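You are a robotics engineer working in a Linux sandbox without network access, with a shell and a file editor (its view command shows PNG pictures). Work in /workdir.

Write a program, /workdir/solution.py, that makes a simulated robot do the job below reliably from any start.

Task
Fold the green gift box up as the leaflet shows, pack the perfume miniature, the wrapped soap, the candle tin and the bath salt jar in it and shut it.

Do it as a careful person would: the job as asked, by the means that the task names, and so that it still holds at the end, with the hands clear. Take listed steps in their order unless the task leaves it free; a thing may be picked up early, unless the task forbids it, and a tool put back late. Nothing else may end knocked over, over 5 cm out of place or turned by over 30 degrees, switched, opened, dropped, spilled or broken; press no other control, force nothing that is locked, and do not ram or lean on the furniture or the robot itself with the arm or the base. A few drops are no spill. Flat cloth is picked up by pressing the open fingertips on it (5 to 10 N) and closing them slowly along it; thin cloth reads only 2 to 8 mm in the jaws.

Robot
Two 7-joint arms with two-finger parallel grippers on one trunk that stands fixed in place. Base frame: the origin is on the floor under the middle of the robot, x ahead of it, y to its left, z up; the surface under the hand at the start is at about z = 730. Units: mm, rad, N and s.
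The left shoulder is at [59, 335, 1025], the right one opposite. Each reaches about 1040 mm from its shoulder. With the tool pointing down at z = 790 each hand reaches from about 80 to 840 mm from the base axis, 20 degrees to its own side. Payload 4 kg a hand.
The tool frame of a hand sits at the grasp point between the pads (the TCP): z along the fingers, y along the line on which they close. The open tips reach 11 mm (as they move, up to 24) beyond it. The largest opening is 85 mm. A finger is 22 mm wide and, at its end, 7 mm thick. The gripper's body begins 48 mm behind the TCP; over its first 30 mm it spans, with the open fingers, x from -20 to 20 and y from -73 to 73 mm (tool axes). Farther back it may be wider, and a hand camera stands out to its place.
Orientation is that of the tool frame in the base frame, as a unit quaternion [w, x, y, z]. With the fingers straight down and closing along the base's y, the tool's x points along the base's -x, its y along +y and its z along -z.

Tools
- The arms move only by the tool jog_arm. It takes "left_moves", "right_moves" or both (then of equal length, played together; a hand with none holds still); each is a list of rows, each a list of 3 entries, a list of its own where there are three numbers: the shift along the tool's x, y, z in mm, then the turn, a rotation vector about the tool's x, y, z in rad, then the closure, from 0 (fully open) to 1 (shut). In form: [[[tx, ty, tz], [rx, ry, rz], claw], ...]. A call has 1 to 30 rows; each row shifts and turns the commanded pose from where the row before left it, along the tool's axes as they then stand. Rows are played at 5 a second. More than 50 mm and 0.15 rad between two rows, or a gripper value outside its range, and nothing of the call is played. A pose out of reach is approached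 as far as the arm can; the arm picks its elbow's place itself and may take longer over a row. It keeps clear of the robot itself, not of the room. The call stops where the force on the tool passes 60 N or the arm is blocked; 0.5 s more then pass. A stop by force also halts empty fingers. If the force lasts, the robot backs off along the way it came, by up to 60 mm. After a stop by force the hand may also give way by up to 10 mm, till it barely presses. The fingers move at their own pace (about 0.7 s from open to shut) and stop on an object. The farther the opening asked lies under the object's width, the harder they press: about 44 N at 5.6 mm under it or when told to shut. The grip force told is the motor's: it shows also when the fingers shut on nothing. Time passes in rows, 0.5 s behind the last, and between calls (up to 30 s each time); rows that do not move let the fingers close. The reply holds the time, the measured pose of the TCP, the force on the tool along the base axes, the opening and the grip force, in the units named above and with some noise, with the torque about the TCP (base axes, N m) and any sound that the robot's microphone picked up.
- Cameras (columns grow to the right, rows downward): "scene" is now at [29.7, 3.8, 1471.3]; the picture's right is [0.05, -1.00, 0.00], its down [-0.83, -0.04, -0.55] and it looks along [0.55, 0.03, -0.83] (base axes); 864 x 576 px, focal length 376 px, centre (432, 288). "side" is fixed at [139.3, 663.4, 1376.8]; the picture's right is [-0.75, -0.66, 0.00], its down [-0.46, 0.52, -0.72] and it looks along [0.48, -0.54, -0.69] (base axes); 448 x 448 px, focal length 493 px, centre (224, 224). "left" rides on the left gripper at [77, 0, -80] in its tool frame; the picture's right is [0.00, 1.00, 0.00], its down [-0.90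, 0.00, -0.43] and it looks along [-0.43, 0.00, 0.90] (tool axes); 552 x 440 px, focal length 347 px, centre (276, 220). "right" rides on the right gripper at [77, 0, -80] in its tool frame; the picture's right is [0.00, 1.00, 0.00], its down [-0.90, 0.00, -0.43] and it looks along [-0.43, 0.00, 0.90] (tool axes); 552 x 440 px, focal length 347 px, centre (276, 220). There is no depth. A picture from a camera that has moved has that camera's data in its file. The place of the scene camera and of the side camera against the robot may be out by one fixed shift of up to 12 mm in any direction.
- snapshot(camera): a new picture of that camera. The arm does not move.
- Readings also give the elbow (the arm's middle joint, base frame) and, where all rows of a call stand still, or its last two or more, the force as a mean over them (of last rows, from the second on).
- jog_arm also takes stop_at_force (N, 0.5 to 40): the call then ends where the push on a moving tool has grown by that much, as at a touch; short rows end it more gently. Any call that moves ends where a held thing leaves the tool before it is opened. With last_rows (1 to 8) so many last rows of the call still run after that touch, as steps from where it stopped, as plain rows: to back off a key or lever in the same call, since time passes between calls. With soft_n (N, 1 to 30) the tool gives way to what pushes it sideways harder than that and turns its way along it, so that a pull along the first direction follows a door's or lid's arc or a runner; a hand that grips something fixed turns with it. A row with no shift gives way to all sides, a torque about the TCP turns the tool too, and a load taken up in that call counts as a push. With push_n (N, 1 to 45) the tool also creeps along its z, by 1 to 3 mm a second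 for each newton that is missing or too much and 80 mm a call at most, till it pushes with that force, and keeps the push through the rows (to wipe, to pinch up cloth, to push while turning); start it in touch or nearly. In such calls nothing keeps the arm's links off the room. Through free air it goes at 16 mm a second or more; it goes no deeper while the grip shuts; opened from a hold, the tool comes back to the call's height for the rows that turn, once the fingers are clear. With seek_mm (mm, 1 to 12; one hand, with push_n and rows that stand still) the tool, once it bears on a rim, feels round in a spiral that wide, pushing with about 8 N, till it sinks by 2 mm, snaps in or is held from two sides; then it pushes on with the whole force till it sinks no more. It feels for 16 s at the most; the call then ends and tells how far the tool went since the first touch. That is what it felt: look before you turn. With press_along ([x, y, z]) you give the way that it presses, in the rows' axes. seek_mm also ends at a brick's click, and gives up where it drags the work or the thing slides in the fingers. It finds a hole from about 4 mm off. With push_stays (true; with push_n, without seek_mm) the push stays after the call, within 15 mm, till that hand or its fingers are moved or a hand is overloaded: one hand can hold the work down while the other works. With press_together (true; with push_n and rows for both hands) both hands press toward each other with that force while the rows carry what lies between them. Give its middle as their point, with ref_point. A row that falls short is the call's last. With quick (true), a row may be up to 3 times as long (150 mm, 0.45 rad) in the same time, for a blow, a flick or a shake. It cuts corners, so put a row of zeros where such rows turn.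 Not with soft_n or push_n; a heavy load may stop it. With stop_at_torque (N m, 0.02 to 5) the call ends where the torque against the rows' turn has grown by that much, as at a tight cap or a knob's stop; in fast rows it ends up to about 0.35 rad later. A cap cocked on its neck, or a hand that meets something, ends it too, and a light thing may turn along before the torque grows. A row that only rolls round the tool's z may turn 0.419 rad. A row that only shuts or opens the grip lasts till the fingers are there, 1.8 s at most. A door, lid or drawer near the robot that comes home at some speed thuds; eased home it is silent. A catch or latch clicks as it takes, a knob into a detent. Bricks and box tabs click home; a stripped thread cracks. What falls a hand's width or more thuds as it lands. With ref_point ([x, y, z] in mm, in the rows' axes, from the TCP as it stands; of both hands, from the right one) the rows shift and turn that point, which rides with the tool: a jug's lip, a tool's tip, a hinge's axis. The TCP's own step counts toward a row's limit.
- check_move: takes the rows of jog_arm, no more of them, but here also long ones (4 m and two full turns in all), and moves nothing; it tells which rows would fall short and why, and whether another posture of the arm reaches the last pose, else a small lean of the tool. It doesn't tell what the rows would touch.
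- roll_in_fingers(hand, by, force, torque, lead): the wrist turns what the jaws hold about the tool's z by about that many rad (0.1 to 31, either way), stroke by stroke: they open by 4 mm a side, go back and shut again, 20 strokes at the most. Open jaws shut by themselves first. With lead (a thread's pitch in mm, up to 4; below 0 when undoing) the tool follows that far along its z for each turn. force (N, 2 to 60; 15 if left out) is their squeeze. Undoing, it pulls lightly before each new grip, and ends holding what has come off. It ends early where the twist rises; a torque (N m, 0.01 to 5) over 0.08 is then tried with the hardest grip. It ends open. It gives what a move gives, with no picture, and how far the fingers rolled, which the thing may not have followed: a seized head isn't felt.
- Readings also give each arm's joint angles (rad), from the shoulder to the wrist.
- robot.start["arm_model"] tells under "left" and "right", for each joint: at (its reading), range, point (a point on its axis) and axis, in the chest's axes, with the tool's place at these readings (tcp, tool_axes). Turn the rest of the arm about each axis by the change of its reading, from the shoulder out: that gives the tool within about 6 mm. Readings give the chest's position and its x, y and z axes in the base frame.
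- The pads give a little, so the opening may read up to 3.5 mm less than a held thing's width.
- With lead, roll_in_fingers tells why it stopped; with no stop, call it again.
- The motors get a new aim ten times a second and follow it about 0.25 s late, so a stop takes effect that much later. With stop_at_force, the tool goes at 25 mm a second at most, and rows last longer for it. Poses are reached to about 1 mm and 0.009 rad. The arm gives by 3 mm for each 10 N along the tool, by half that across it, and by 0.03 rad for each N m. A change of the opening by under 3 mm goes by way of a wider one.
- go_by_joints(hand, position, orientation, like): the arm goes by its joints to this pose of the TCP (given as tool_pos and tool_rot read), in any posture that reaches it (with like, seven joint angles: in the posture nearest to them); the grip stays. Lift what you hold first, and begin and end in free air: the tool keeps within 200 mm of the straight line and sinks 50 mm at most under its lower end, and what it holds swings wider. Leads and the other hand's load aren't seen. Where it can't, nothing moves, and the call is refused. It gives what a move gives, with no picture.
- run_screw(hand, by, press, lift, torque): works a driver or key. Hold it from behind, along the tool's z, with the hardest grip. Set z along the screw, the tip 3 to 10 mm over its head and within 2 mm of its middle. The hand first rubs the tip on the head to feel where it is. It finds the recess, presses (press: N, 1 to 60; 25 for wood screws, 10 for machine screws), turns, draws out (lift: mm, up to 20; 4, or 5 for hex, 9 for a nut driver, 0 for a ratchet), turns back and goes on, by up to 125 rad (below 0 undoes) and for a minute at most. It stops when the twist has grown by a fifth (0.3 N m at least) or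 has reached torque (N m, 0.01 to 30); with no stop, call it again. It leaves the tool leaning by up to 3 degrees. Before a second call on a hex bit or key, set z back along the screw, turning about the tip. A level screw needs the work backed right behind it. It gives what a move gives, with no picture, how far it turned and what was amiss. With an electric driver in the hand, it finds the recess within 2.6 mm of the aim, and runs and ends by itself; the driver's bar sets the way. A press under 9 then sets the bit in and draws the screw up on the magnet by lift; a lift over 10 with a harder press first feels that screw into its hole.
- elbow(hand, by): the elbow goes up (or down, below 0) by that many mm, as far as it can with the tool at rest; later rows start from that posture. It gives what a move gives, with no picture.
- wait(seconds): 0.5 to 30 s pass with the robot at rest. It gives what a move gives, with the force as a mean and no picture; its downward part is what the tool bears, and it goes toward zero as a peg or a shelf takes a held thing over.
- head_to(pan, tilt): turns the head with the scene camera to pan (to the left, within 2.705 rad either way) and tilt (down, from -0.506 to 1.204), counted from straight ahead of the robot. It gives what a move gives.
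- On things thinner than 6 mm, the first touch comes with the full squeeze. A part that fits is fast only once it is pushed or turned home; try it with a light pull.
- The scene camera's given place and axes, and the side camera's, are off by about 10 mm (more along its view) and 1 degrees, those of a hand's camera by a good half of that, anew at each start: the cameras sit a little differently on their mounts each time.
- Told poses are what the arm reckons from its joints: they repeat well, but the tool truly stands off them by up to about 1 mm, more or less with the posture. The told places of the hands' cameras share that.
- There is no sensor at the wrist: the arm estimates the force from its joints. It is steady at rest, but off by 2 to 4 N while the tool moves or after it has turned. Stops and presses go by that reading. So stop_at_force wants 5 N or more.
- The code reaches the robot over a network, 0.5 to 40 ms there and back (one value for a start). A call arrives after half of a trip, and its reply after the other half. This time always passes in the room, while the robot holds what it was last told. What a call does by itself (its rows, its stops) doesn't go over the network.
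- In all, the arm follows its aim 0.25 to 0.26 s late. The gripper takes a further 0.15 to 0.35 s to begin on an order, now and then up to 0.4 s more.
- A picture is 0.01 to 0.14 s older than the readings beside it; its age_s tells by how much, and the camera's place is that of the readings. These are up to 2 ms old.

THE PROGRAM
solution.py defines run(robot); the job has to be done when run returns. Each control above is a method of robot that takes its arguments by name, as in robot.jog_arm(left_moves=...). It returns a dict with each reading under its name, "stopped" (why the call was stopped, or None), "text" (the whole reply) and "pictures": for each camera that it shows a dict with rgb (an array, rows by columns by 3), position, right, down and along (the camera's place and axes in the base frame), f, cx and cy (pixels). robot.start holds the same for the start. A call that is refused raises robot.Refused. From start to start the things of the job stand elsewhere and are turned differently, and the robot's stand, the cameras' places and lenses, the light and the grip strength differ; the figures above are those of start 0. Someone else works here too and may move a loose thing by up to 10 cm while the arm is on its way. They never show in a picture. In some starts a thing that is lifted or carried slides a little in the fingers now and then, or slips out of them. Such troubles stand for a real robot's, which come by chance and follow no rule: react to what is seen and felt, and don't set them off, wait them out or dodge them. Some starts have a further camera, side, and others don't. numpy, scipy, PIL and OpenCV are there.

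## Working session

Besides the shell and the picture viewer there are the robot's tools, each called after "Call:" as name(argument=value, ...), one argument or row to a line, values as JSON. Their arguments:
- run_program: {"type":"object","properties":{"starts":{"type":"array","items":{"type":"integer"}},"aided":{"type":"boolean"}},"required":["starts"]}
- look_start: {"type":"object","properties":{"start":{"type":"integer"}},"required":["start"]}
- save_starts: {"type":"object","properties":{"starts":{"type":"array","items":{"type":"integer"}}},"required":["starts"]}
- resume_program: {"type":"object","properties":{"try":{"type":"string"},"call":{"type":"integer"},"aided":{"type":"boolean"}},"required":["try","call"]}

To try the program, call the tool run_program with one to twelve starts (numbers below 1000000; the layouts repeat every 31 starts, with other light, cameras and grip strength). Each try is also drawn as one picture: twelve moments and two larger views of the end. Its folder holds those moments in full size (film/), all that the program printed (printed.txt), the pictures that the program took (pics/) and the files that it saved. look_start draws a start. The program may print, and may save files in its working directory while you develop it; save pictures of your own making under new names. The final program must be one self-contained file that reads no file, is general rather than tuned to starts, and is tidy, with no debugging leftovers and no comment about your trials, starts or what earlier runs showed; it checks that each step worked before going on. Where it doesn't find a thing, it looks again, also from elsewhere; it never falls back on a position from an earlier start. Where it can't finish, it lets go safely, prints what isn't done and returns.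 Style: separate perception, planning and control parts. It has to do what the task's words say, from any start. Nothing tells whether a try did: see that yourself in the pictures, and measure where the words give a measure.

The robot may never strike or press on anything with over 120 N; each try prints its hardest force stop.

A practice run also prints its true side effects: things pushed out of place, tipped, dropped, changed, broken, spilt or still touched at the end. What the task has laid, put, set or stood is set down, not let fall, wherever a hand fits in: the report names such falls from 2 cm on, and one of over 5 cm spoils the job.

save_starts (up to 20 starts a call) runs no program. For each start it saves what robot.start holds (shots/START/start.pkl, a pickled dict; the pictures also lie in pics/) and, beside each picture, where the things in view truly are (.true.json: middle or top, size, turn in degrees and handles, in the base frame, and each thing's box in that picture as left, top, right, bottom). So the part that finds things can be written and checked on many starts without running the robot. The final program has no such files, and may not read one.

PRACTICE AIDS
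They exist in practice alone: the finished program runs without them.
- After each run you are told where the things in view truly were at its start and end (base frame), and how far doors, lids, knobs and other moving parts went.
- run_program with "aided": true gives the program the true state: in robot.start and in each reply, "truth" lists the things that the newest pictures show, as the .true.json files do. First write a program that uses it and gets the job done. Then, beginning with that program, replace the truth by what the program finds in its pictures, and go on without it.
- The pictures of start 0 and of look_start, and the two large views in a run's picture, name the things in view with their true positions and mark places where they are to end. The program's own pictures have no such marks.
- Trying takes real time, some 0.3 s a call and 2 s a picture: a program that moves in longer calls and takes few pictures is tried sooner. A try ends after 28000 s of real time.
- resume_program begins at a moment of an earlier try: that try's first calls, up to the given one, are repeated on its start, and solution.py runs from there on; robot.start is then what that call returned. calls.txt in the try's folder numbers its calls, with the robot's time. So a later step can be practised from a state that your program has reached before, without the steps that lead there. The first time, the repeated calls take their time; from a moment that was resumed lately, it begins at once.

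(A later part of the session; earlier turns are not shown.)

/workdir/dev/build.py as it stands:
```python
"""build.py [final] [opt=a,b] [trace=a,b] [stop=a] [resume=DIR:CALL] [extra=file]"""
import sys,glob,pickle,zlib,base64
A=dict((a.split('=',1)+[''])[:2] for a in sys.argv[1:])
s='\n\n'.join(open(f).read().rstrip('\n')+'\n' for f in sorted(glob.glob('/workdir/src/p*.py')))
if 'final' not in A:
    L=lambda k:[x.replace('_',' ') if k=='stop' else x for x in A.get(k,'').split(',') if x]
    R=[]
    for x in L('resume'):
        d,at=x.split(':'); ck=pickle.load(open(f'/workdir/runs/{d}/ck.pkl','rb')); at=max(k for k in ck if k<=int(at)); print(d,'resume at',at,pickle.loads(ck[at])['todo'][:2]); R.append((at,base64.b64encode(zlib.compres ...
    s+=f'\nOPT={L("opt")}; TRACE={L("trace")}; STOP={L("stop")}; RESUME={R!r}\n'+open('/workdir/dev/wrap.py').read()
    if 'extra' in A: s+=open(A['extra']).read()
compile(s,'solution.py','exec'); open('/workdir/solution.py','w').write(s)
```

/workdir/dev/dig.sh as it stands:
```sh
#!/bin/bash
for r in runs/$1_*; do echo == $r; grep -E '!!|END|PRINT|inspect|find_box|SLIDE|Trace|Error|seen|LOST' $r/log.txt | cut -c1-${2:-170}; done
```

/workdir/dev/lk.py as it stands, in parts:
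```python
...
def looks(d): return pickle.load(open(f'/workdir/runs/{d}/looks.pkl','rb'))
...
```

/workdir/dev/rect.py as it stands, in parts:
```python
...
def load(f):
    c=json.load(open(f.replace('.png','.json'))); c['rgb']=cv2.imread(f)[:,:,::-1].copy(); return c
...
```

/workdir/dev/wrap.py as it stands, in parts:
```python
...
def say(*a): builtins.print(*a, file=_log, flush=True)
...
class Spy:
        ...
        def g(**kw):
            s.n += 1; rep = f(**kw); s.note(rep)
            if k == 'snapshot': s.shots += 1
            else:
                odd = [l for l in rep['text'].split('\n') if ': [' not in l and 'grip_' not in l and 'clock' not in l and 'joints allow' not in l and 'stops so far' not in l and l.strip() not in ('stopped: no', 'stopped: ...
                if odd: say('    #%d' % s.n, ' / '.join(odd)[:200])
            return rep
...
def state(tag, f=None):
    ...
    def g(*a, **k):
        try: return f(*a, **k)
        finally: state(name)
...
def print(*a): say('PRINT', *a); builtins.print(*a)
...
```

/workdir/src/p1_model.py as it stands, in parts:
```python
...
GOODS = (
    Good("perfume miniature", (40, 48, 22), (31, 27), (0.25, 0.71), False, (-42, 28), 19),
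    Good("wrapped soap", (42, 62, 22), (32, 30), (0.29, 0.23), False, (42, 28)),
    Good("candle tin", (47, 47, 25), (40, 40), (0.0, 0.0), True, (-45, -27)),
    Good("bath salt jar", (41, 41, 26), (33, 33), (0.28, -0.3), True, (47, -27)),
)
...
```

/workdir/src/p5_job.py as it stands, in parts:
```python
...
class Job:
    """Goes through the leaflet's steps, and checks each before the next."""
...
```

```bash
cd /workdir; dev/dig.sh 075 200
```

```text
== runs/075_start31
#51 t85 SLIDE left [541, 138, 79] -> [521, 178, 59]
  !! #296 t403 stopped in row 4 (left hand): the held thing left the tool; the commanded pose is now the measured one
  !! #345 t466 the candle tin met something over its place
  look37 sl LOST err [ -4.3 -27.2  -0. ]  0.5s
  !! #364 t490 the box is not where it was expected
  look39 sl LOST err [ -7.  -28.4  -0.4]  0.4s
  !! #392 t518 the box is not where it was expected
  look41 sl LOST err [ -1.4 -28.7  -0.8]  0.4s
  !! #420 t546 the box is not where it was expected
  look43 sl LOST err [  1.  -28.6  -0.9]  0.4s
  !! #448 t574 the box is not where it was expected
  look45 sl LOST err [ -1.5 -28.7   0. ]  0.4s
  !! #476 t602 the box is not where it was expected
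  look47 sl LOST err [ -3.7 -28.8  -0.3]  0.4s
  !! #504 t630 the box is not where it was expected
PRINT Giving up, since the box is not where it was expected. Not done: goods, lid
END #520 t645 real 1262 cpu 51 Ls89 Rs91 Lfe90 Rfe90 Lbe95 Rbe86 FW89 WT89 IW90 Lw94 Rw96 Fl50 todo ['goods', 'lid']
== runs/075_start46
#142 t200 SLIDE left [446, 254, -64] -> [466, 74, -4]
END #424 t621 real 1160 cpu 51 Ls90 Rs90 Lfe90 Rfe90 Lbe90 Rbe90 FW89 WT89 IW92 BW87 Lid96 Lw98 Rw98 Fl82 todo []
== runs/075_start48
 #122 inspect right front ear
#150 t214 SLIDE left [624, 81, -147] -> [624, -18, 12]
END #416 t608 real 1203 cpu 41 Ls92 Rs92 Lfe90 Rfe90 Lbe89 Rbe89 FW89 WT89 IW90 BW87 Lid96 Lw96 Rw98 Fl84 todo []
== runs/075_start49
#165 t232 SLIDE left [610, 73, -126] -> [550, -66, 3]
  !! #313 t441 the wrapped soap is not in the fingers
END #422 t602 real 1182 cpu 52 Ls91 Rs91 Lfe90 Rfe90 Lbe89 Rbe89 FW89 WT91 IW90 BW87 Lid96 Lw95 Rw98 Fl82 todo []
== runs/075_start50
 #102 inspect left front ear
#173 t256 SLIDE left [599, 124, -29] -> [579, 24, 0]
END #419 t623 real 1168 cpu 49 Ls92 Rs92 Lfe90 Rfe90 Lbe89 Rbe89 FW89 WT89 IW90 BW87 Lid96 Lw97 Rw98 Fl84 todo []
== runs/075_start51
 #102 inspect left front ear
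#151 t224 SLIDE left [613, 7, -24] -> [613, 107, 145]
#303 t444 SLIDE left [613, 111, 144] -> [573, -88, -5]
  look35 sr LOST err [   9.9 -127.7    0.1]  0.4s
  !! #327 t484 the box is not where it was expected
  look36 slr LOST err [   9.9 -127.7    0.1]  0.6s
 #337 find_box
 #338 inspect floor
   seen wrapped soap [ 3.2 -0.6] 3 tilt 0
  !! #363 t541 the perfume miniature cannot be found
   seen wrapped soap [ 2.8 11.2] 9 tilt 0
   seen perfume miniature [-11.5 -14.5] 87 tilt 90
   seen candle tin [ 6. -8.] 0 tilt 0
   seen wrapped soap [ 2.8 -0.8] 0 tilt 0
  !! #395 t606 the perfume miniature cannot be found
   seen perfume miniature [-11.5 -15.5] 84 tilt 90
   seen candle tin [  5. -11.] 0 tilt 0
  !! #427 t670 the perfume miniature cannot be found
   seen perfume miniature [-12.5 -15.5] 84 tilt 90
   seen candle tin [ 6. -8.] 0 tilt 0
   seen wrapped soap [ 2.8 -0.8] 0 tilt 0
  !! #460 t742 the perfume miniature cannot be found
   seen perfume miniature [-11.5 -14.5] 87 tilt 90
   seen candle tin [ 7. -8.] 0 tilt 0
   seen wrapped soap [2.8 0.1] 0 tilt 0
  !! #492 t809 the perfume miniature cannot be found
   seen perfume miniature [-12.5 -14.5] 84 tilt 90
   seen candle tin [ 8. -7.] 0 tilt 0
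   seen wrapped soap [2.8 0.1] 0 tilt 0
  !! #524 t873 the perfume miniature cannot be found
   seen perfume miniature [-11.5 -14.5] 87 tilt 90
   seen candle tin [ 6. -9.] 0 tilt 0
   seen wrapped soap [ 2.9 -0.6] 0 tilt 0
  !! #556 t937 the perfume miniature cannot be found
PRINT Giving up, since the perfume miniature cannot be found. Not done: goods, lid
END #559 t946 real 1671 cpu 212 Ls91 Rs92 Lfe90 Rfe90 Lbe92 Rbe96 FW89 WT89 IW90 Lw97 Rw96 Fl50 todo ['goods', 'lid']
== runs/075_start54
 #164 inspect left back ear
#217 t322 SLIDE right [401, 233, 4] -> [341, 133, -95]
#380 t564 SLIDE right [338, 133, -94] -> [518, 193, 5]
END #435 t666 real 1291 cpu 67 Ls90 Rs91 Lfe90 Rfe90 Lbe91 Rbe91 FW89 WT89 IW92 BW87 Lid95 Lw97 Rw95 Fl82 todo []
== runs/075_start56
#141 t198 SLIDE right [521, 8, -80] -> [601, -71, 9]
  !! #199 t286 stopped in row 2 (left hand): the force on the tool passed its limit at 60 N (the readings are from after the stop); the commanded pose is now the measured one
 #205 inspect front wall
END #437 t645 real 1271 cpu 59 Ls90 Rs90 Lfe90 Rfe90 Lbe89 Rbe89 FW89 WT89 IW90 BW87 Lid96 Lw95 Rw98 Fl84 todo []
== runs/075_start58
 #121 inspect left front ear
  !! #127 t175 the left front ear stands at 53 degrees
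 #132 inspect left front ear
#203 t274 SLIDE left [464, 197, -26] -> [504, 157, 53]
#402 t536 SLIDE left [507, 158, 53] -> [547, 198, 3]
END #457 t633 real 1206 cpu 46 Ls92 Rs90 Lfe90 Rfe90 Lbe89 Rbe89 FW89 WT88 IW91 BW87 Lid96 Lw95 Rw95 Fl84 todo []
== runs/075_start59
#142 t206 SLIDE left [550, 27, -107] -> [590, -52, 12]
END #405 t584 real 1128 cpu 41 Ls91 Rs91 Lfe90 Rfe90 Lbe89 Rbe89 FW89 WT90 IW89 BW87 Lid96 Lw97 Rw98 Fl84 todo []
== runs/075_start60
 #141 inspect right back ear
#169 t231 SLIDE left [501, 195, -56] -> [541, 115, 53]
  !! #315 t436 the left hand did not arrive
   seen perfume miniature [ 0.8 -2.7] 0 tilt 0
#379 t512 SLIDE left [544, 115, 54] -> [604, 75, 4]
END #435 t612 real 1223 cpu 54 Ls90 Rs91 Lfe90 Rfe90 Lbe89 Rbe89 FW89 WT89 IW90 BW87 Lid96 Lw95 Rw96 Fl84 todo []
== runs/075_start61
#165 t235 SLIDE left [514, 194, -34] -> [594, 14, 15]
END #409 t600 real 1195 cpu 46 Ls91 Rs91 Lfe90 Rfe90 Lbe89 Rbe89 FW89 WT89 IW90 BW87 Lid96 Lw97 Rw98 Fl84 todo []
```

```bash
cd /workdir && grep -A32 -m1 'GOODS cost' runs/075_start31/log.txt | cut -c1-200; echo; grep -B3 -A14 -m1 'GOODS cost' runs/075_start51/log.txt | cut -c1-200; echo;  grep -A12 -m1 'GOODS cost' runs/075_start49/log.txt | cut -c1-200;  grep -A12 -m1 'GOODS cost' runs/075_start60/log.txt | cut -c1-200; grep -A6 -m1 'FRONT WALL cost' runs/075_start56/log.txt | cut -c1-200
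```

```text
#288 t386 GOODS cost 0.2 box [525, 178, 60]: l [-42, -27] cam0 lean0@-90
 #290 t392 perfume miniature
    #296 stopped in row 4 (left hand): the held thing left the tool; the commanded pose is now the measured one
  !! #296 t403 stopped in row 4 (left hand): the held thing left the tool; the commanded pose is now the measured one
  trouble    t403  |l -306.1,-92.8,51.4 F0,0,0
@302
#302 t406 GOODS cost 0.2 box [525, 179, 60]: l [-42, -27] cam180 lean0@-90
 #302 t406 perfume miniature
 #318 t425 wrapped soap
 #334 t447 candle tin
  !! #345 t466 the candle tin met something over its place
  trouble    t466  |r -42.6,-29.3,38.4 F2,-1,-16 w48.4
@355
#355 t473 GOODS cost 0.2 box [531, 272, 78]: l [-42, -27] cam-90 lean0@-90
 #355 t473 candle tin
  look37 sl LOST err [ -4.3 -27.2  -0. ]  0.5s
  !! #364 t490 the box is not where it was expected
  trouble    t490  tilt1 |l -45.6,-26.9,50.6 F0,0,0 w48.9
@383
#383 t505 GOODS cost 0.6 box [536, 299, 78]: l [-42, -27] cam0 lean0@-90
 #383 t505 candle tin
  look39 sl LOST err [ -7.  -28.4  -0.4]  0.4s
  !! #392 t518 the box is not where it was expected
  trouble    t518  tilt2 |l -44.5,-27.3,49.6 F0,0,0 w48.9
@411
#411 t532 GOODS cost 0.6 box [542, 325, 78]: l [-42, -27] cam180 lean0@-90
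 #411 t532 candle tin
  look41 sl LOST err [ -1.4 -28.7  -0.8]  0.4s
  !! #420 t546 the box is not where it was expected
  trouble    t546  tilt2 |l -44.6,-26.4,50.5 F0,0,0 w48.9
@439
#439 t561 GOODS cost 0.6 box [544, 353, 78]: l [-42, -27] cam-90 lean0@-90
 #439 t561 candle tin

@303
#303 t444 SLIDE left [613, 111, 144] -> [573, -88, -5]
  look34 sl  err [ 3.9 -0.7  1.1]  0.2s
#316 t467 GOODS cost 0.0 box [576, -86, -3]: r [-42, -27] cam0 lean0@-90
 #318 t471 perfume miniature
  look35 sr LOST err [   9.9 -127.7    0.1]  0.4s
  !! #327 t484 the box is not where it was expected
  trouble    t484  |r -41.8,29.7,52.3 F0,0,0 w40.0
  look36 slr LOST err [   9.9 -127.7    0.1]  0.6s
 #337 find_box
 #338 inspect floor
@345
#345 t506 GOODS cost 0.4 box [568, 40, -2]: r [-42, -27] cam90 lean0@-90
 #345 t506 perfume miniature
   seen wrapped soap [ 3.2 -0.6] 3 tilt 0
  !! #363 t541 the perfume miniature cannot be found
  trouble    t541 
@369

#290 t402 GOODS cost 0.2 box [552, -65, 4]: r [-42, -27] cam0 lean0@-90
 #292 t408 perfume miniature
 #308 t432 wrapped soap
  !! #313 t441 the wrapped soap is not in the fingers
  trouble    t441  |l -185.2,-130.8,10.8 F0,-0,-0
@319
#319 t444 GOODS cost 0.2 box [551, -63, 5]: r [-42, -27] cam90 lean0@-90
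 #319 t444 wrapped soap
 #339 t470 candle tin
 #355 t491 bath salt jar
@378
#378 t520 LID cost 0.2 box [551, -68, 4]: l [0, 300] cam90 lean0@-90; r [2, -22] cam-90 lean10@-90
  look40 slr  err [-0.3 -0.8  0.2] BW85/87 Lid95/96 Fl86/82 0.3s
#293 t401 GOODS cost 0.0 box [544, 116, 54]: l [-42, -27] cam0 lean0@-90
 #295 t407 perfume miniature
 #311 t429 wrapped soap
  !! #315 t436 the left hand did not arrive
  trouble    t436  |l -246.1,-6.6,18.0 F1,-1,-11 w60.9
@322
#322 t441 GOODS cost 0.0 box [546, 115, 54]: l [-42, -27] cam180 lean0@-90
 #322 t441 wrapped soap
 #340 t461 candle tin
 #356 t484 bath salt jar
   seen perfume miniature [ 0.8 -2.7] 0 tilt 0
@379
#379 t512 SLIDE left [544, 115, 54] -> [604, 75, 4]
#174 t249 FRONT WALL cost 0.7 box [597, -70, 9]: r [0, -180] cam-90 lean0@-90; l [0, 52] cam45 lean27@90
    #199 stopped in row 2 (left hand): the force on the tool passed its limit at 60 N (the readings are from after the stop); the commanded pose is now the measured one
  !! #199 t286 stopped in row 2 (left hand): the force on the tool passed its limit at 60 N (the readings are from after the stop); the commanded pose is now the measured one
  trouble    t286 FW84 WT75 IW63 |l -0.6,51.1,7.4 F-0,11,-33 |r 0.7,-47.0,4.8 F0,0,0
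  look22 slr  err [-1.8  1.3  0.2] FW51/51 WT4/56 IW94/41 4.9s
 #205 inspect front wall
  look23 lsls  err [-1.8  0.7  0.3] FW49/51 WT65/56 IW32/41 6.4s
```

View /workdir/runs/075_start31/film.png

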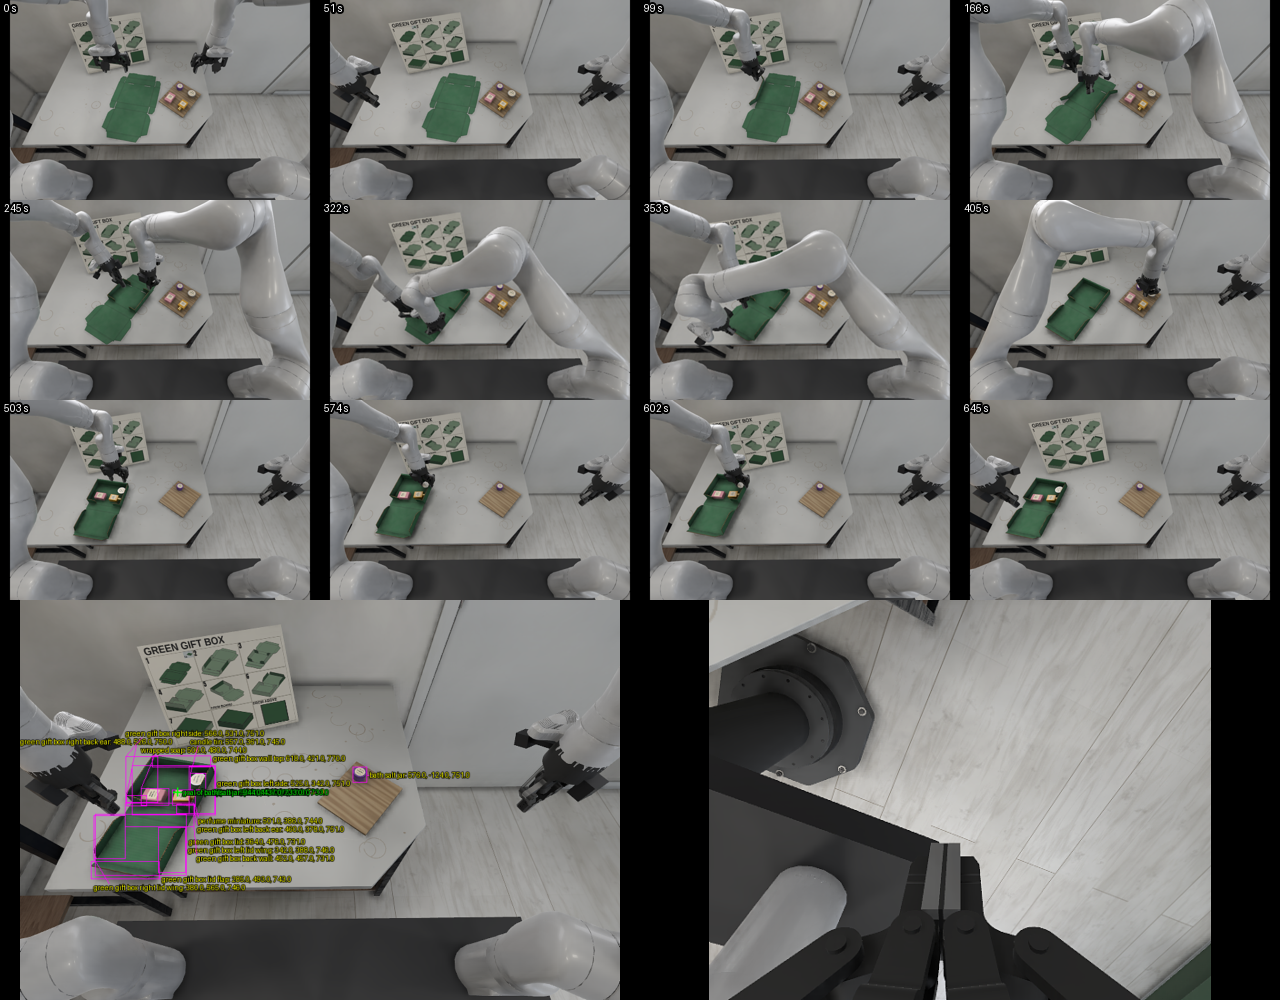

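```bash
cd /workdir && ls runs/075_start31/pics | grep png | awk -F_ '$1>350 && $1<430' | tr '\n' ' '; echo; ls runs/075_start51/pics | grep png | awk -F_ '$1>335 && $1<390' | tr '\n' ' '; sed -n '334,366p' runs/075_start31/calls.txt | tr '\n' ';'; echo; sed -n '316,340p' runs/075_start51/calls.txt | tr '\n' ';'; cat dev/mont.py
```

```text
357_left.png 359_right.png 365_scene.png 366_right.png 375_scene.png 376_left.png 377_right.png 380_left.png 386_scene.png 387_left.png 403_scene.png 404_left.png 405_right.png 408_left.png 414_scene.png 415_left.png 
340_scene.png 341_left.png 343_right.png 345_right.png 351_scene.png 352_right.png 359_scene.png 360_left.png 361_right.png 363_scene.png 365_left.png 366_scene.png 368_left.png 369_scene.png 372_left.png 374_left.png 376_left.png 378_left.png 380_left.png 382_left.png 385_left.png 387_left.png 389_left.png 334 446.6 s snapshot;335 450.3 s jog_arm;336 450.3 s snapshot;337 452.4 s jog_arm;338 453.7 s jog_arm;339 455.6 s jog_arm;340 456.9 s jog_arm;341 461.8 s jog_arm;342 461.8 s snapshot;343 461.8 s snapshot;344 463.8 s jog_arm;345 465.7 s jog_arm;346 466.4 s jog_arm;347 467.1 s jog_arm;348 469.1 s jog_arm;349 469.8 s jog_arm;350 470.9 s jog_arm;351 471.9 s wait;352 471.9 s snapshot;353 472.0 s snapshot;354 472.0 s snapshot;355 473.2 s wait;356 478.7 s jog_arm;357 478.8 s snapshot;358 480.9 s jog_arm;359 482.2 s jog_arm;360 487.7 s jog_arm;361 489.0 s jog_arm;362 490.1 s jog_arm;363 490.1 s snapshot;364 490.2 s snapshot;365 491.4 s jog_arm;366 492.1 s jog_arm;
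316 467.4 s snapshot;317 471.1 s jog_arm;318 471.2 s snapshot;319 474.6 s jog_arm;320 474.6 s snapshot;321 476.8 s jog_arm;322 478.1 s jog_arm;323 479.9 s jog_arm;324 481.2 s jog_arm;325 484.1 s jog_arm;326 484.1 s snapshot;327 484.1 s snapshot;328 485.3 s jog_arm;329 486.0 s jog_arm;330 487.5 s jog_arm;331 488.2 s jog_arm;332 489.3 s jog_arm;333 490.3 s wait;334 490.3 s snapshot;335 490.3 s snapshot;336 490.3 s snapshot;337 494.1 s jog_arm;338 494.1 s snapshot;339 498.3 s jog_arm;340 498.3 s snapshot;import sys,glob
from PIL import Image, ImageDraw
def mont(fs,out='v/m.png',cols=3,w=552,rot=0):
    ims=[Image.open(f).convert('RGB') for f in fs]
    ims=[i.rotate(rot) if rot else i for i in ims]
    ims=[i.resize((w,int(i.height*w/i.width)),Image.LANCZOS) for i in ims]
    h=max(i.height for i in ims); rows=(len(ims)+cols-1)//cols
    W=Image.new('RGB',(w*cols,h*rows))
    for k,(i,f) in enumerate(zip(ims,fs)):
        ImageDraw.Draw(i).text((3,3),f.split('/')[-1],fill=(255,255,0)); W.paste(i,((k%cols)*w,(k//cols)*h))
    W.save(out)
if __name__=='__main__':
    mont(sys.argv[3:],cols=int(sys.argv[1]),w=int(sys.argv[2]))
```

```bash
cd /workdir && A=runs/075_start31/pics; B=runs/075_start51/pics; python3 dev/mont.py 4 440 $A/366_right.png $A/377_right.png $A/380_left.png $A/387_left.png $B/345_right.png $B/352_right.png $B/361_right.png $B/372_left.png
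```

```text
(no output)
```

View /workdir/v/m.png

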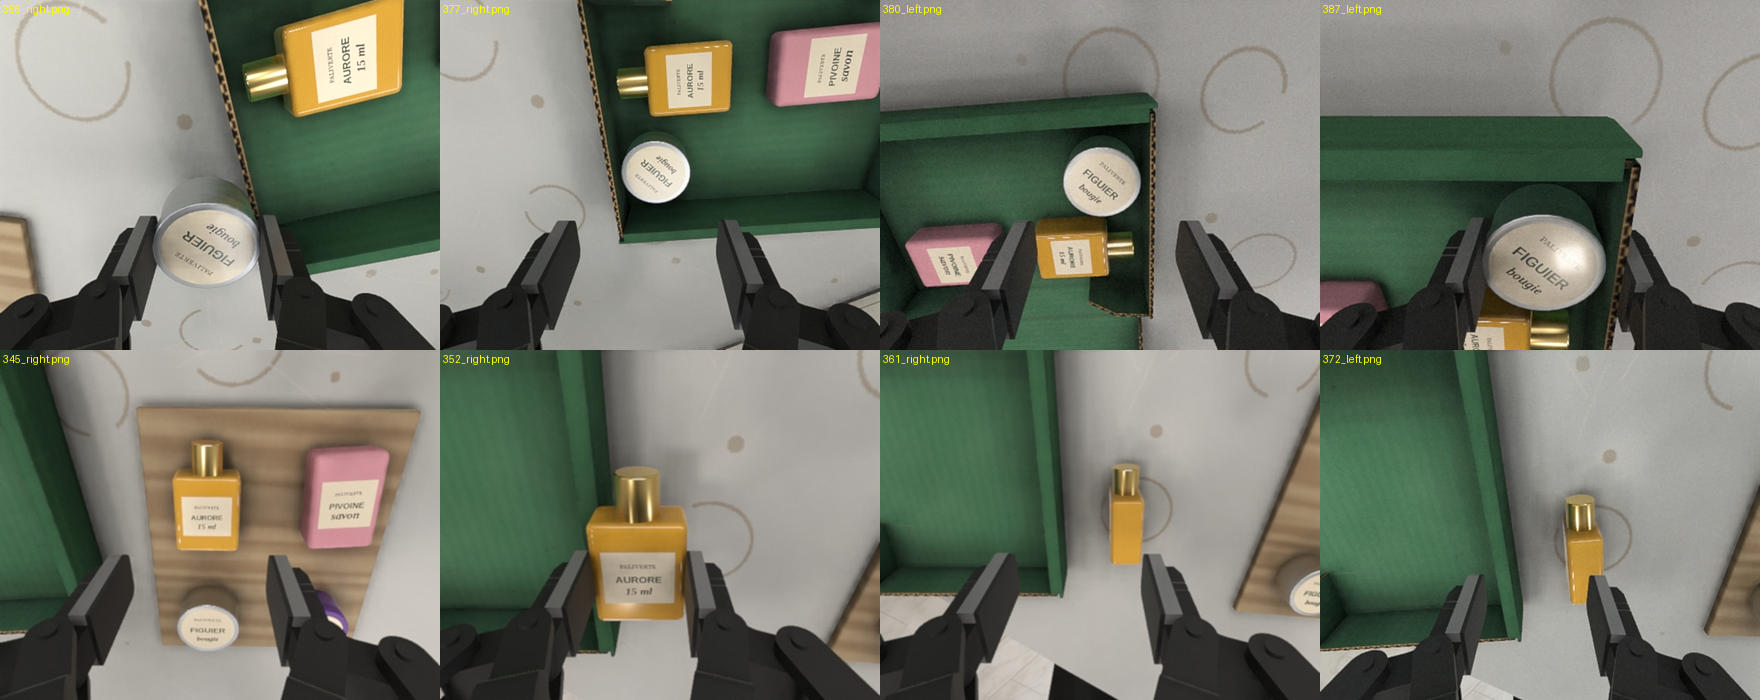

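```bash
cd /workdir && cat > dev/t15.py <<'E'
import pickle,glob,numpy as np
H={'perfume miniature':22,'wrapped soap':22,'candle tin':25,'bath salt jar':26}
for r in sorted(glob.glob('runs/0[67]*_start*')):
    try: L=pickle.load(open(r+'/looks.pkl','rb'))
    except Exception: continue
    out=[]
    for l in L:
        if l['step']=='goods' and len(l['views'])==2:
            for n,t in l['things'].items():
                if t and t['centre'][2]>756: out.append('%s%.0f/%d'%(n[0],t['centre'][2]-H[n]/2-730,t['tilt']))
    if out: print(r[5:],' '.join(out))
E
python3 dev/t15.py; grep -l "left the tool" runs/*/log.txt; grep -h -i "fell\|fall\|dropp" runs/*/printed.txt | head
```

```text
064_start0 p48/1 w47/0 c42/2 b47/0
064_start2 p49/1 w47/0 c50/0 b48/0
064_start4 p47/0 w47/1 c48/0 b49/0
064_start6 p48/0 w47/0 c48/0 b49/1
064_start9 p48/0 w48/0 c46/0 b46/1
067_start21 p48/0 w47/0
067_start24 p47/0 w47/0 c46/0 b48/0
067_start26 p49/1 w49/0 c48/1 b48/0
067_start5 p48/0 w47/1 c48/0 b46/0
067_start8 p48/0 w48/0 c46/0 b48/1
074_start10 p48/0 w48/0 c46/0 b46/0
074_start11 p48/1 w48/0 c48/0 b48/0
074_start12 p48/0 w48/0 c48/0 b48/0
074_start13 p49/1 w47/0 c48/0 b48/1
074_start14 p48/0 w48/0 c48/0 b48/0
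074_start16 p48/0 w48/0 c48/0 b47/1
074_start21 p49/0 w50/0
074_start3 p49/0 w47/0 c48/0 b48/0
074_start7 p49/0 w49/0 c48/1 b49/0
075_start31 p47/0 w48/0 c40/3 p46/1 w43/1 c48/1 p44/2 w42/2 c46/1 p44/2 w41/2 c46/1 p41/5 w37/5 c48/3 p45/2 w42/2 c46/2 p46/1 w43/1 c48/1
075_start46 p48/0 w49/0 c48/0 b49/0
075_start48 p48/0 w49/0 c48/0 b49/1
075_start49 p49/0 w48/0 c48/0 b48/0
075_start50 p49/0 w49/0 c48/0 b46/0
075_start51 p39/0
075_start54 p48/0 w47/0 c48/0 b48/0
075_start56 p47/0 w48/0 c48/0 b49/0
075_start58 p48/0 w48/0 c48/0 b49/0
075_start59 p48/0 w48/0 c48/0 b49/0
075_start60 p49/0 w44/1 c48/0 b49/0
075_start61 p48/0 w47/0 c48/0 b46/0
runs/064_start0/log.txt
runs/067_start24/log.txt
runs/067_start5/log.txt
runs/075_start31/log.txt
```

```bash
cd /workdir && grep -h -B1 -A2 "#.*left the tool" runs/064_start0/log.txt runs/067_start24/log.txt runs/067_start5/log.txt | grep -v '!!' | cut -c1-150; cat > dev/x6.py <<'E'
CARRY=62.0
TRIES=1
_pg=Job.pack_good
def pg(s,good,hand):
    try: _pg(s,good,hand)
    finally: state('after'); say({g.name:(s.robot.T[g.name]['centre'],s.robot.T[g.name]['tilt']) for g in GOODS})
Job.pack_good=pg
E
python3 dev/build.py opt=ck resume=075_start31:288 stop=lid extra=dev/x6.py
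```

```text
 #330 t451 wrapped soap
    #336 stopped in row 4 (left hand): the held thing left the tool; the commanded pose is now the measured one
  trouble    t462  |l -218.0,-108.1,51.2 F0,0,0
@342
--
 #506 t632 wrapped soap
    #521 stopped in row 1 (left hand): the held thing left the tool; the commanded pose is now the measured one
  trouble    t658  |l 41.4,9.3,5.1 F0,0,0 w30.0
@531
--
 #403 t576 wrapped soap
    #412 stopped in row 1 (left hand): the held thing left the tool; the commanded pose is now the measured one
  trouble    t593  |l 43.2,27.7,6.7 F0,0,0 w28.7
@422
--
  trouble    t593  |l -38.6,23.7,13.9 F2,-1,-17 w52.8
    #429 stopped in row 2 (left hand): the held thing left the tool; the commanded pose is now the measured one
  trouble    t594  |l -38.6,25.0,16.8 F0,0,0 w50.0
@435
075_start31 resume at 288 ['goods', 'lid']
```

Call:
resume_program(
  try="075_start31",
  call=288,
  aided=true,
)

```text
start 31: the program ran to its end; ended at 503 s after 86 calls; force stops 0; side effects: none; picture: runs/076_start31/film.png
truly, at the start (base frame, mm): green gift box middle [542.0, 140.0, 731.0], turned 79.0 degrees; perfume miniature middle [445.0, -126.0, 749.0], turned 51.0 degrees; green gift box inside top [540.0, 140.0, 733.0], turned 79.0 degrees; wrapped soap middle [498.0, -61.0, 749.0], turned 55.0 degrees; candle tin middle [522.0, -189.0, 750.0], turned 51.0 degrees; bath salt jar middle [576.0, -124.0, 751.0], turned 51.0 degrees; goods board middle [509.0, -124.0, 734.0], turned 51.0 degrees; green gift box back wall middle [448.0, 158.0, 731.0], turned to -0.0 degrees (shut 90.0, open 0.0); green gift box right side middle [564.0, 254.0, 731.0], turned to 0.0 degrees (shut 90.0, open 0.0); green gift box right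 back ear middle [470.0, 271.0, 731.0], turned to 0.0 degrees (shut 90.0, open 0.0); green gift box lid middle [359.0, 175.0, 731.0], turned to 0.0 degrees (shut 90.0, open 0.0); green gift box front wall middle [636.0, 122.0, 731.0], turned to -0.0 degrees (shut 90.0, open 0.0); green gift box right lid wing middle [377.0, 280.0, 731.0], turned to 0.0 degrees (shut 90.0, open 0.0); green gift box right front ear middle [659.0, 235.0, 731.0], turned to 0.0 degrees (shut 90.0, open 0.0); green gift box wall top middle [658.0, 118.0, 731.0], turned to -0.0 degrees (shut 90.0, open 0.0); green gift box left side middle [520.0, 26.0, 731.0], turned to 0.0 degrees (shut 90.0, open 0.0)
truly, at the end (base frame, mm): green gift box middle [524.0, 179.0, 731.0], turned 60.0 degrees; perfume miniature middle [476.0, 149.0, 744.0], turned 150.0 degrees; green gift box inside top [523.0, 180.0, 733.0], turned 60.0 degrees; wrapped soap middle [522.0, 228.0, 744.0], turned 150.0 degrees; candle tin middle [527.0, 124.0, 745.0], turned -161.0 degrees; bath salt jar middle [569.0, 207.0, 746.0], turned 20.0 degrees; green gift box wall top middle [588.0, 142.0, 770.0], turned to 88.8 degrees (shut 90.0, open 0.0); green gift box inner wall middle [585.0, 144.0, 751.0], turned to 90.1 degrees (shut 90.0, open 0.0); green gift box front wall middle [591.0, 140.0, 751.0], turned to 89.2 degrees (shut 90.0, open 0.0); green gift box left front ear middle [551.0, 79.0, 750.0], turned to 89.5 degrees (shut 90.0, open 0.0); green gift box right front ear middle [624.0, 205.0, 750.0], turned to 89.5 degrees (shut 90.0, open 0.0); green gift box left side middle [476.0, 95.0, 751.0], turned to 90.7 degrees (shut 90.0, open 0.0); green gift box right side middle [572.0, 262.0, 751.0], turned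 to 90.7 degrees (shut 90.0, open 0.0); green gift box left back ear middle [425.0, 150.0, 750.0], turned to 95.3 degrees (shut 90.0, open 0.0); green gift box right back ear middle [499.0, 279.0, 750.0], turned to 92.6 degrees (shut 90.0, open 0.0); green gift box back wall middle [441.0, 227.0, 731.0], turned to 0.0 degrees (shut 90.0, open 0.0)
truly, parts that move: green gift box back wall turns from 90 (shut) to 0 (open) degrees: -0 at the start, -0.2 to 0.3 on the way, 0 at the end; green gift box right side turns from 90 (shut) to 0 (open) degrees: 0 at the start, 0 to 160.1 on the way, 90.7 at the end; green gift box right back ear turns from 90 (shut) to 0 (open) degrees: 0 at the start, -77.2 to 161.4 on the way, 92.6 at the end; green gift box lid turns from 90 (shut) to 0 (open) degrees: 0 at the start, -0.2 to 0.2 on the way, 0 at the end; green gift box front wall turns from 90 (shut) to 0 (open) degrees: -0 at the start, -0 to 90.8 on the way, 89.2 at the end; green gift box right lid wing turns from 90 (shut) to 0 (open) degrees: 0 at the start, 0 to 170.7 on the way, 96.4 at the end; green gift box right front ear turns from 90 (shut) to 0 (open) degrees: 0 at the start, -77.2 to 155.7 on the way, 89.5 at the end; green gift box wall top turns from 90 (shut) to 0 (open) degrees: -0 at the start, -0 to 98.3 on the way, 88.8 at the end
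```

```bash
cd /workdir && cut -c1-220 runs/076_start31/log.txt; sed -n '1,14p' runs/076_start31/calls.txt | tr '\n' ';'; tail -n +289 runs/076_start31/calls.txt | head -14 | tr '\n' ';'
```

```text
@289
#289 t390 GOODS cost 0.2 box [525, 178, 60]: l [-42, -27] cam0 lean0@-90
 #291 t396 perfume miniature
    #297 stopped in row 5 (left hand): the held thing left the tool; the commanded pose is now the measured one
  !! #297 t407 stopped in row 5 (left hand): the held thing left the tool; the commanded pose is now the measured one
  trouble    t407  |l -306.4,-92.5,65.5 F0,0,0
  after      t407  |l -306.4,-92.5,65.5 F0,0,0
{'perfume miniature': ([445.0, -127.0, 749.0], 0), 'wrapped soap': ([498.0, -61.0, 749.0], 0), 'candle tin': ([522.0, -189.0, 750.0], 0), 'bath salt jar': ([576.0, -124.0, 751.0], 0)}
@303
#303 t410 GOODS cost 0.2 box [525, 179, 60]: l [-42, -27] cam180 lean0@-90
 #303 t410 perfume miniature
  after      t429  |l -40.0,29.4,105.1 F-1,-1,-0 w50.4
{'perfume miniature': ([476.0, 149.0, 744.0], 0), 'wrapped soap': ([498.0, -61.0, 749.0], 0), 'candle tin': ([522.0, -189.0, 750.0], 0), 'bath salt jar': ([576.0, -124.0, 751.0], 0)}
 #319 t429 wrapped soap
  after      t451  |l 43.1,26.7,105.4 F0,0,-1 w52.5
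{'perfume miniature': ([476.0, 149.0, 744.0], 0), 'wrapped soap': ([522.0, 228.0, 744.0], 0), 'candle tin': ([522.0, -189.0, 750.0], 0), 'bath salt jar': ([576.0, -124.0, 751.0], 0)}
 #335 t451 candle tin
  after      t474  |r -46.6,-28.8,104.1 F1,1,1 w57.2
{'perfume miniature': ([476.0, 149.0, 744.0], 0), 'wrapped soap': ([522.0, 228.0, 744.0], 0), 'candle tin': ([527.0, 124.0, 745.0], 0), 'bath salt jar': ([576.0, -124.0, 751.0], 0)}
 #351 t474 bath salt jar
  after      t497  |l 48.2,-24.2,105.7 F-1,-1,-1 w51.2
{'perfume miniature': ([476.0, 149.0, 744.0], 0), 'wrapped soap': ([522.0, 228.0, 744.0], 0), 'candle tin': ([527.0, 124.0, 745.0], 0), 'bath salt jar': ([569.0, 207.0, 746.0], 0)}
@374
END #374 t503 real 159 cpu 14 Ls91 Rs91 Lfe90 Rfe90 Lbe95 Rbe93 FW89 WT89 IW90 Lw94 Rw96 Fl50 todo ['lid']
1 9.3 s go_by_joints;2 11.0 s jog_arm;3 16.7 s go_by_joints;4 18.2 s jog_arm;5 18.2 s snapshot;6 18.9 s snapshot;7 19.5 s snapshot;8 23.5 s jog_arm;9 23.5 s snapshot;10 27.5 s jog_arm;11 27.5 s snapshot;12 31.5 s jog_arm;13 31.5 s snapshot;14 35.9 s jog_arm;289 390.4 s wait;290 395.7 s jog_arm;291 395.7 s snapshot;292 400.0 s jog_arm;293 400.1 s snapshot;294 402.3 s jog_arm;295 403.6 s jog_arm;296 405.4 s jog_arm;297 407.3 s jog_arm;298 408.2 s jog_arm;299 409.2 s wait;300 409.2 s snapshot;301 409.2 s snapshot;302 409.3 s snapshot;
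```

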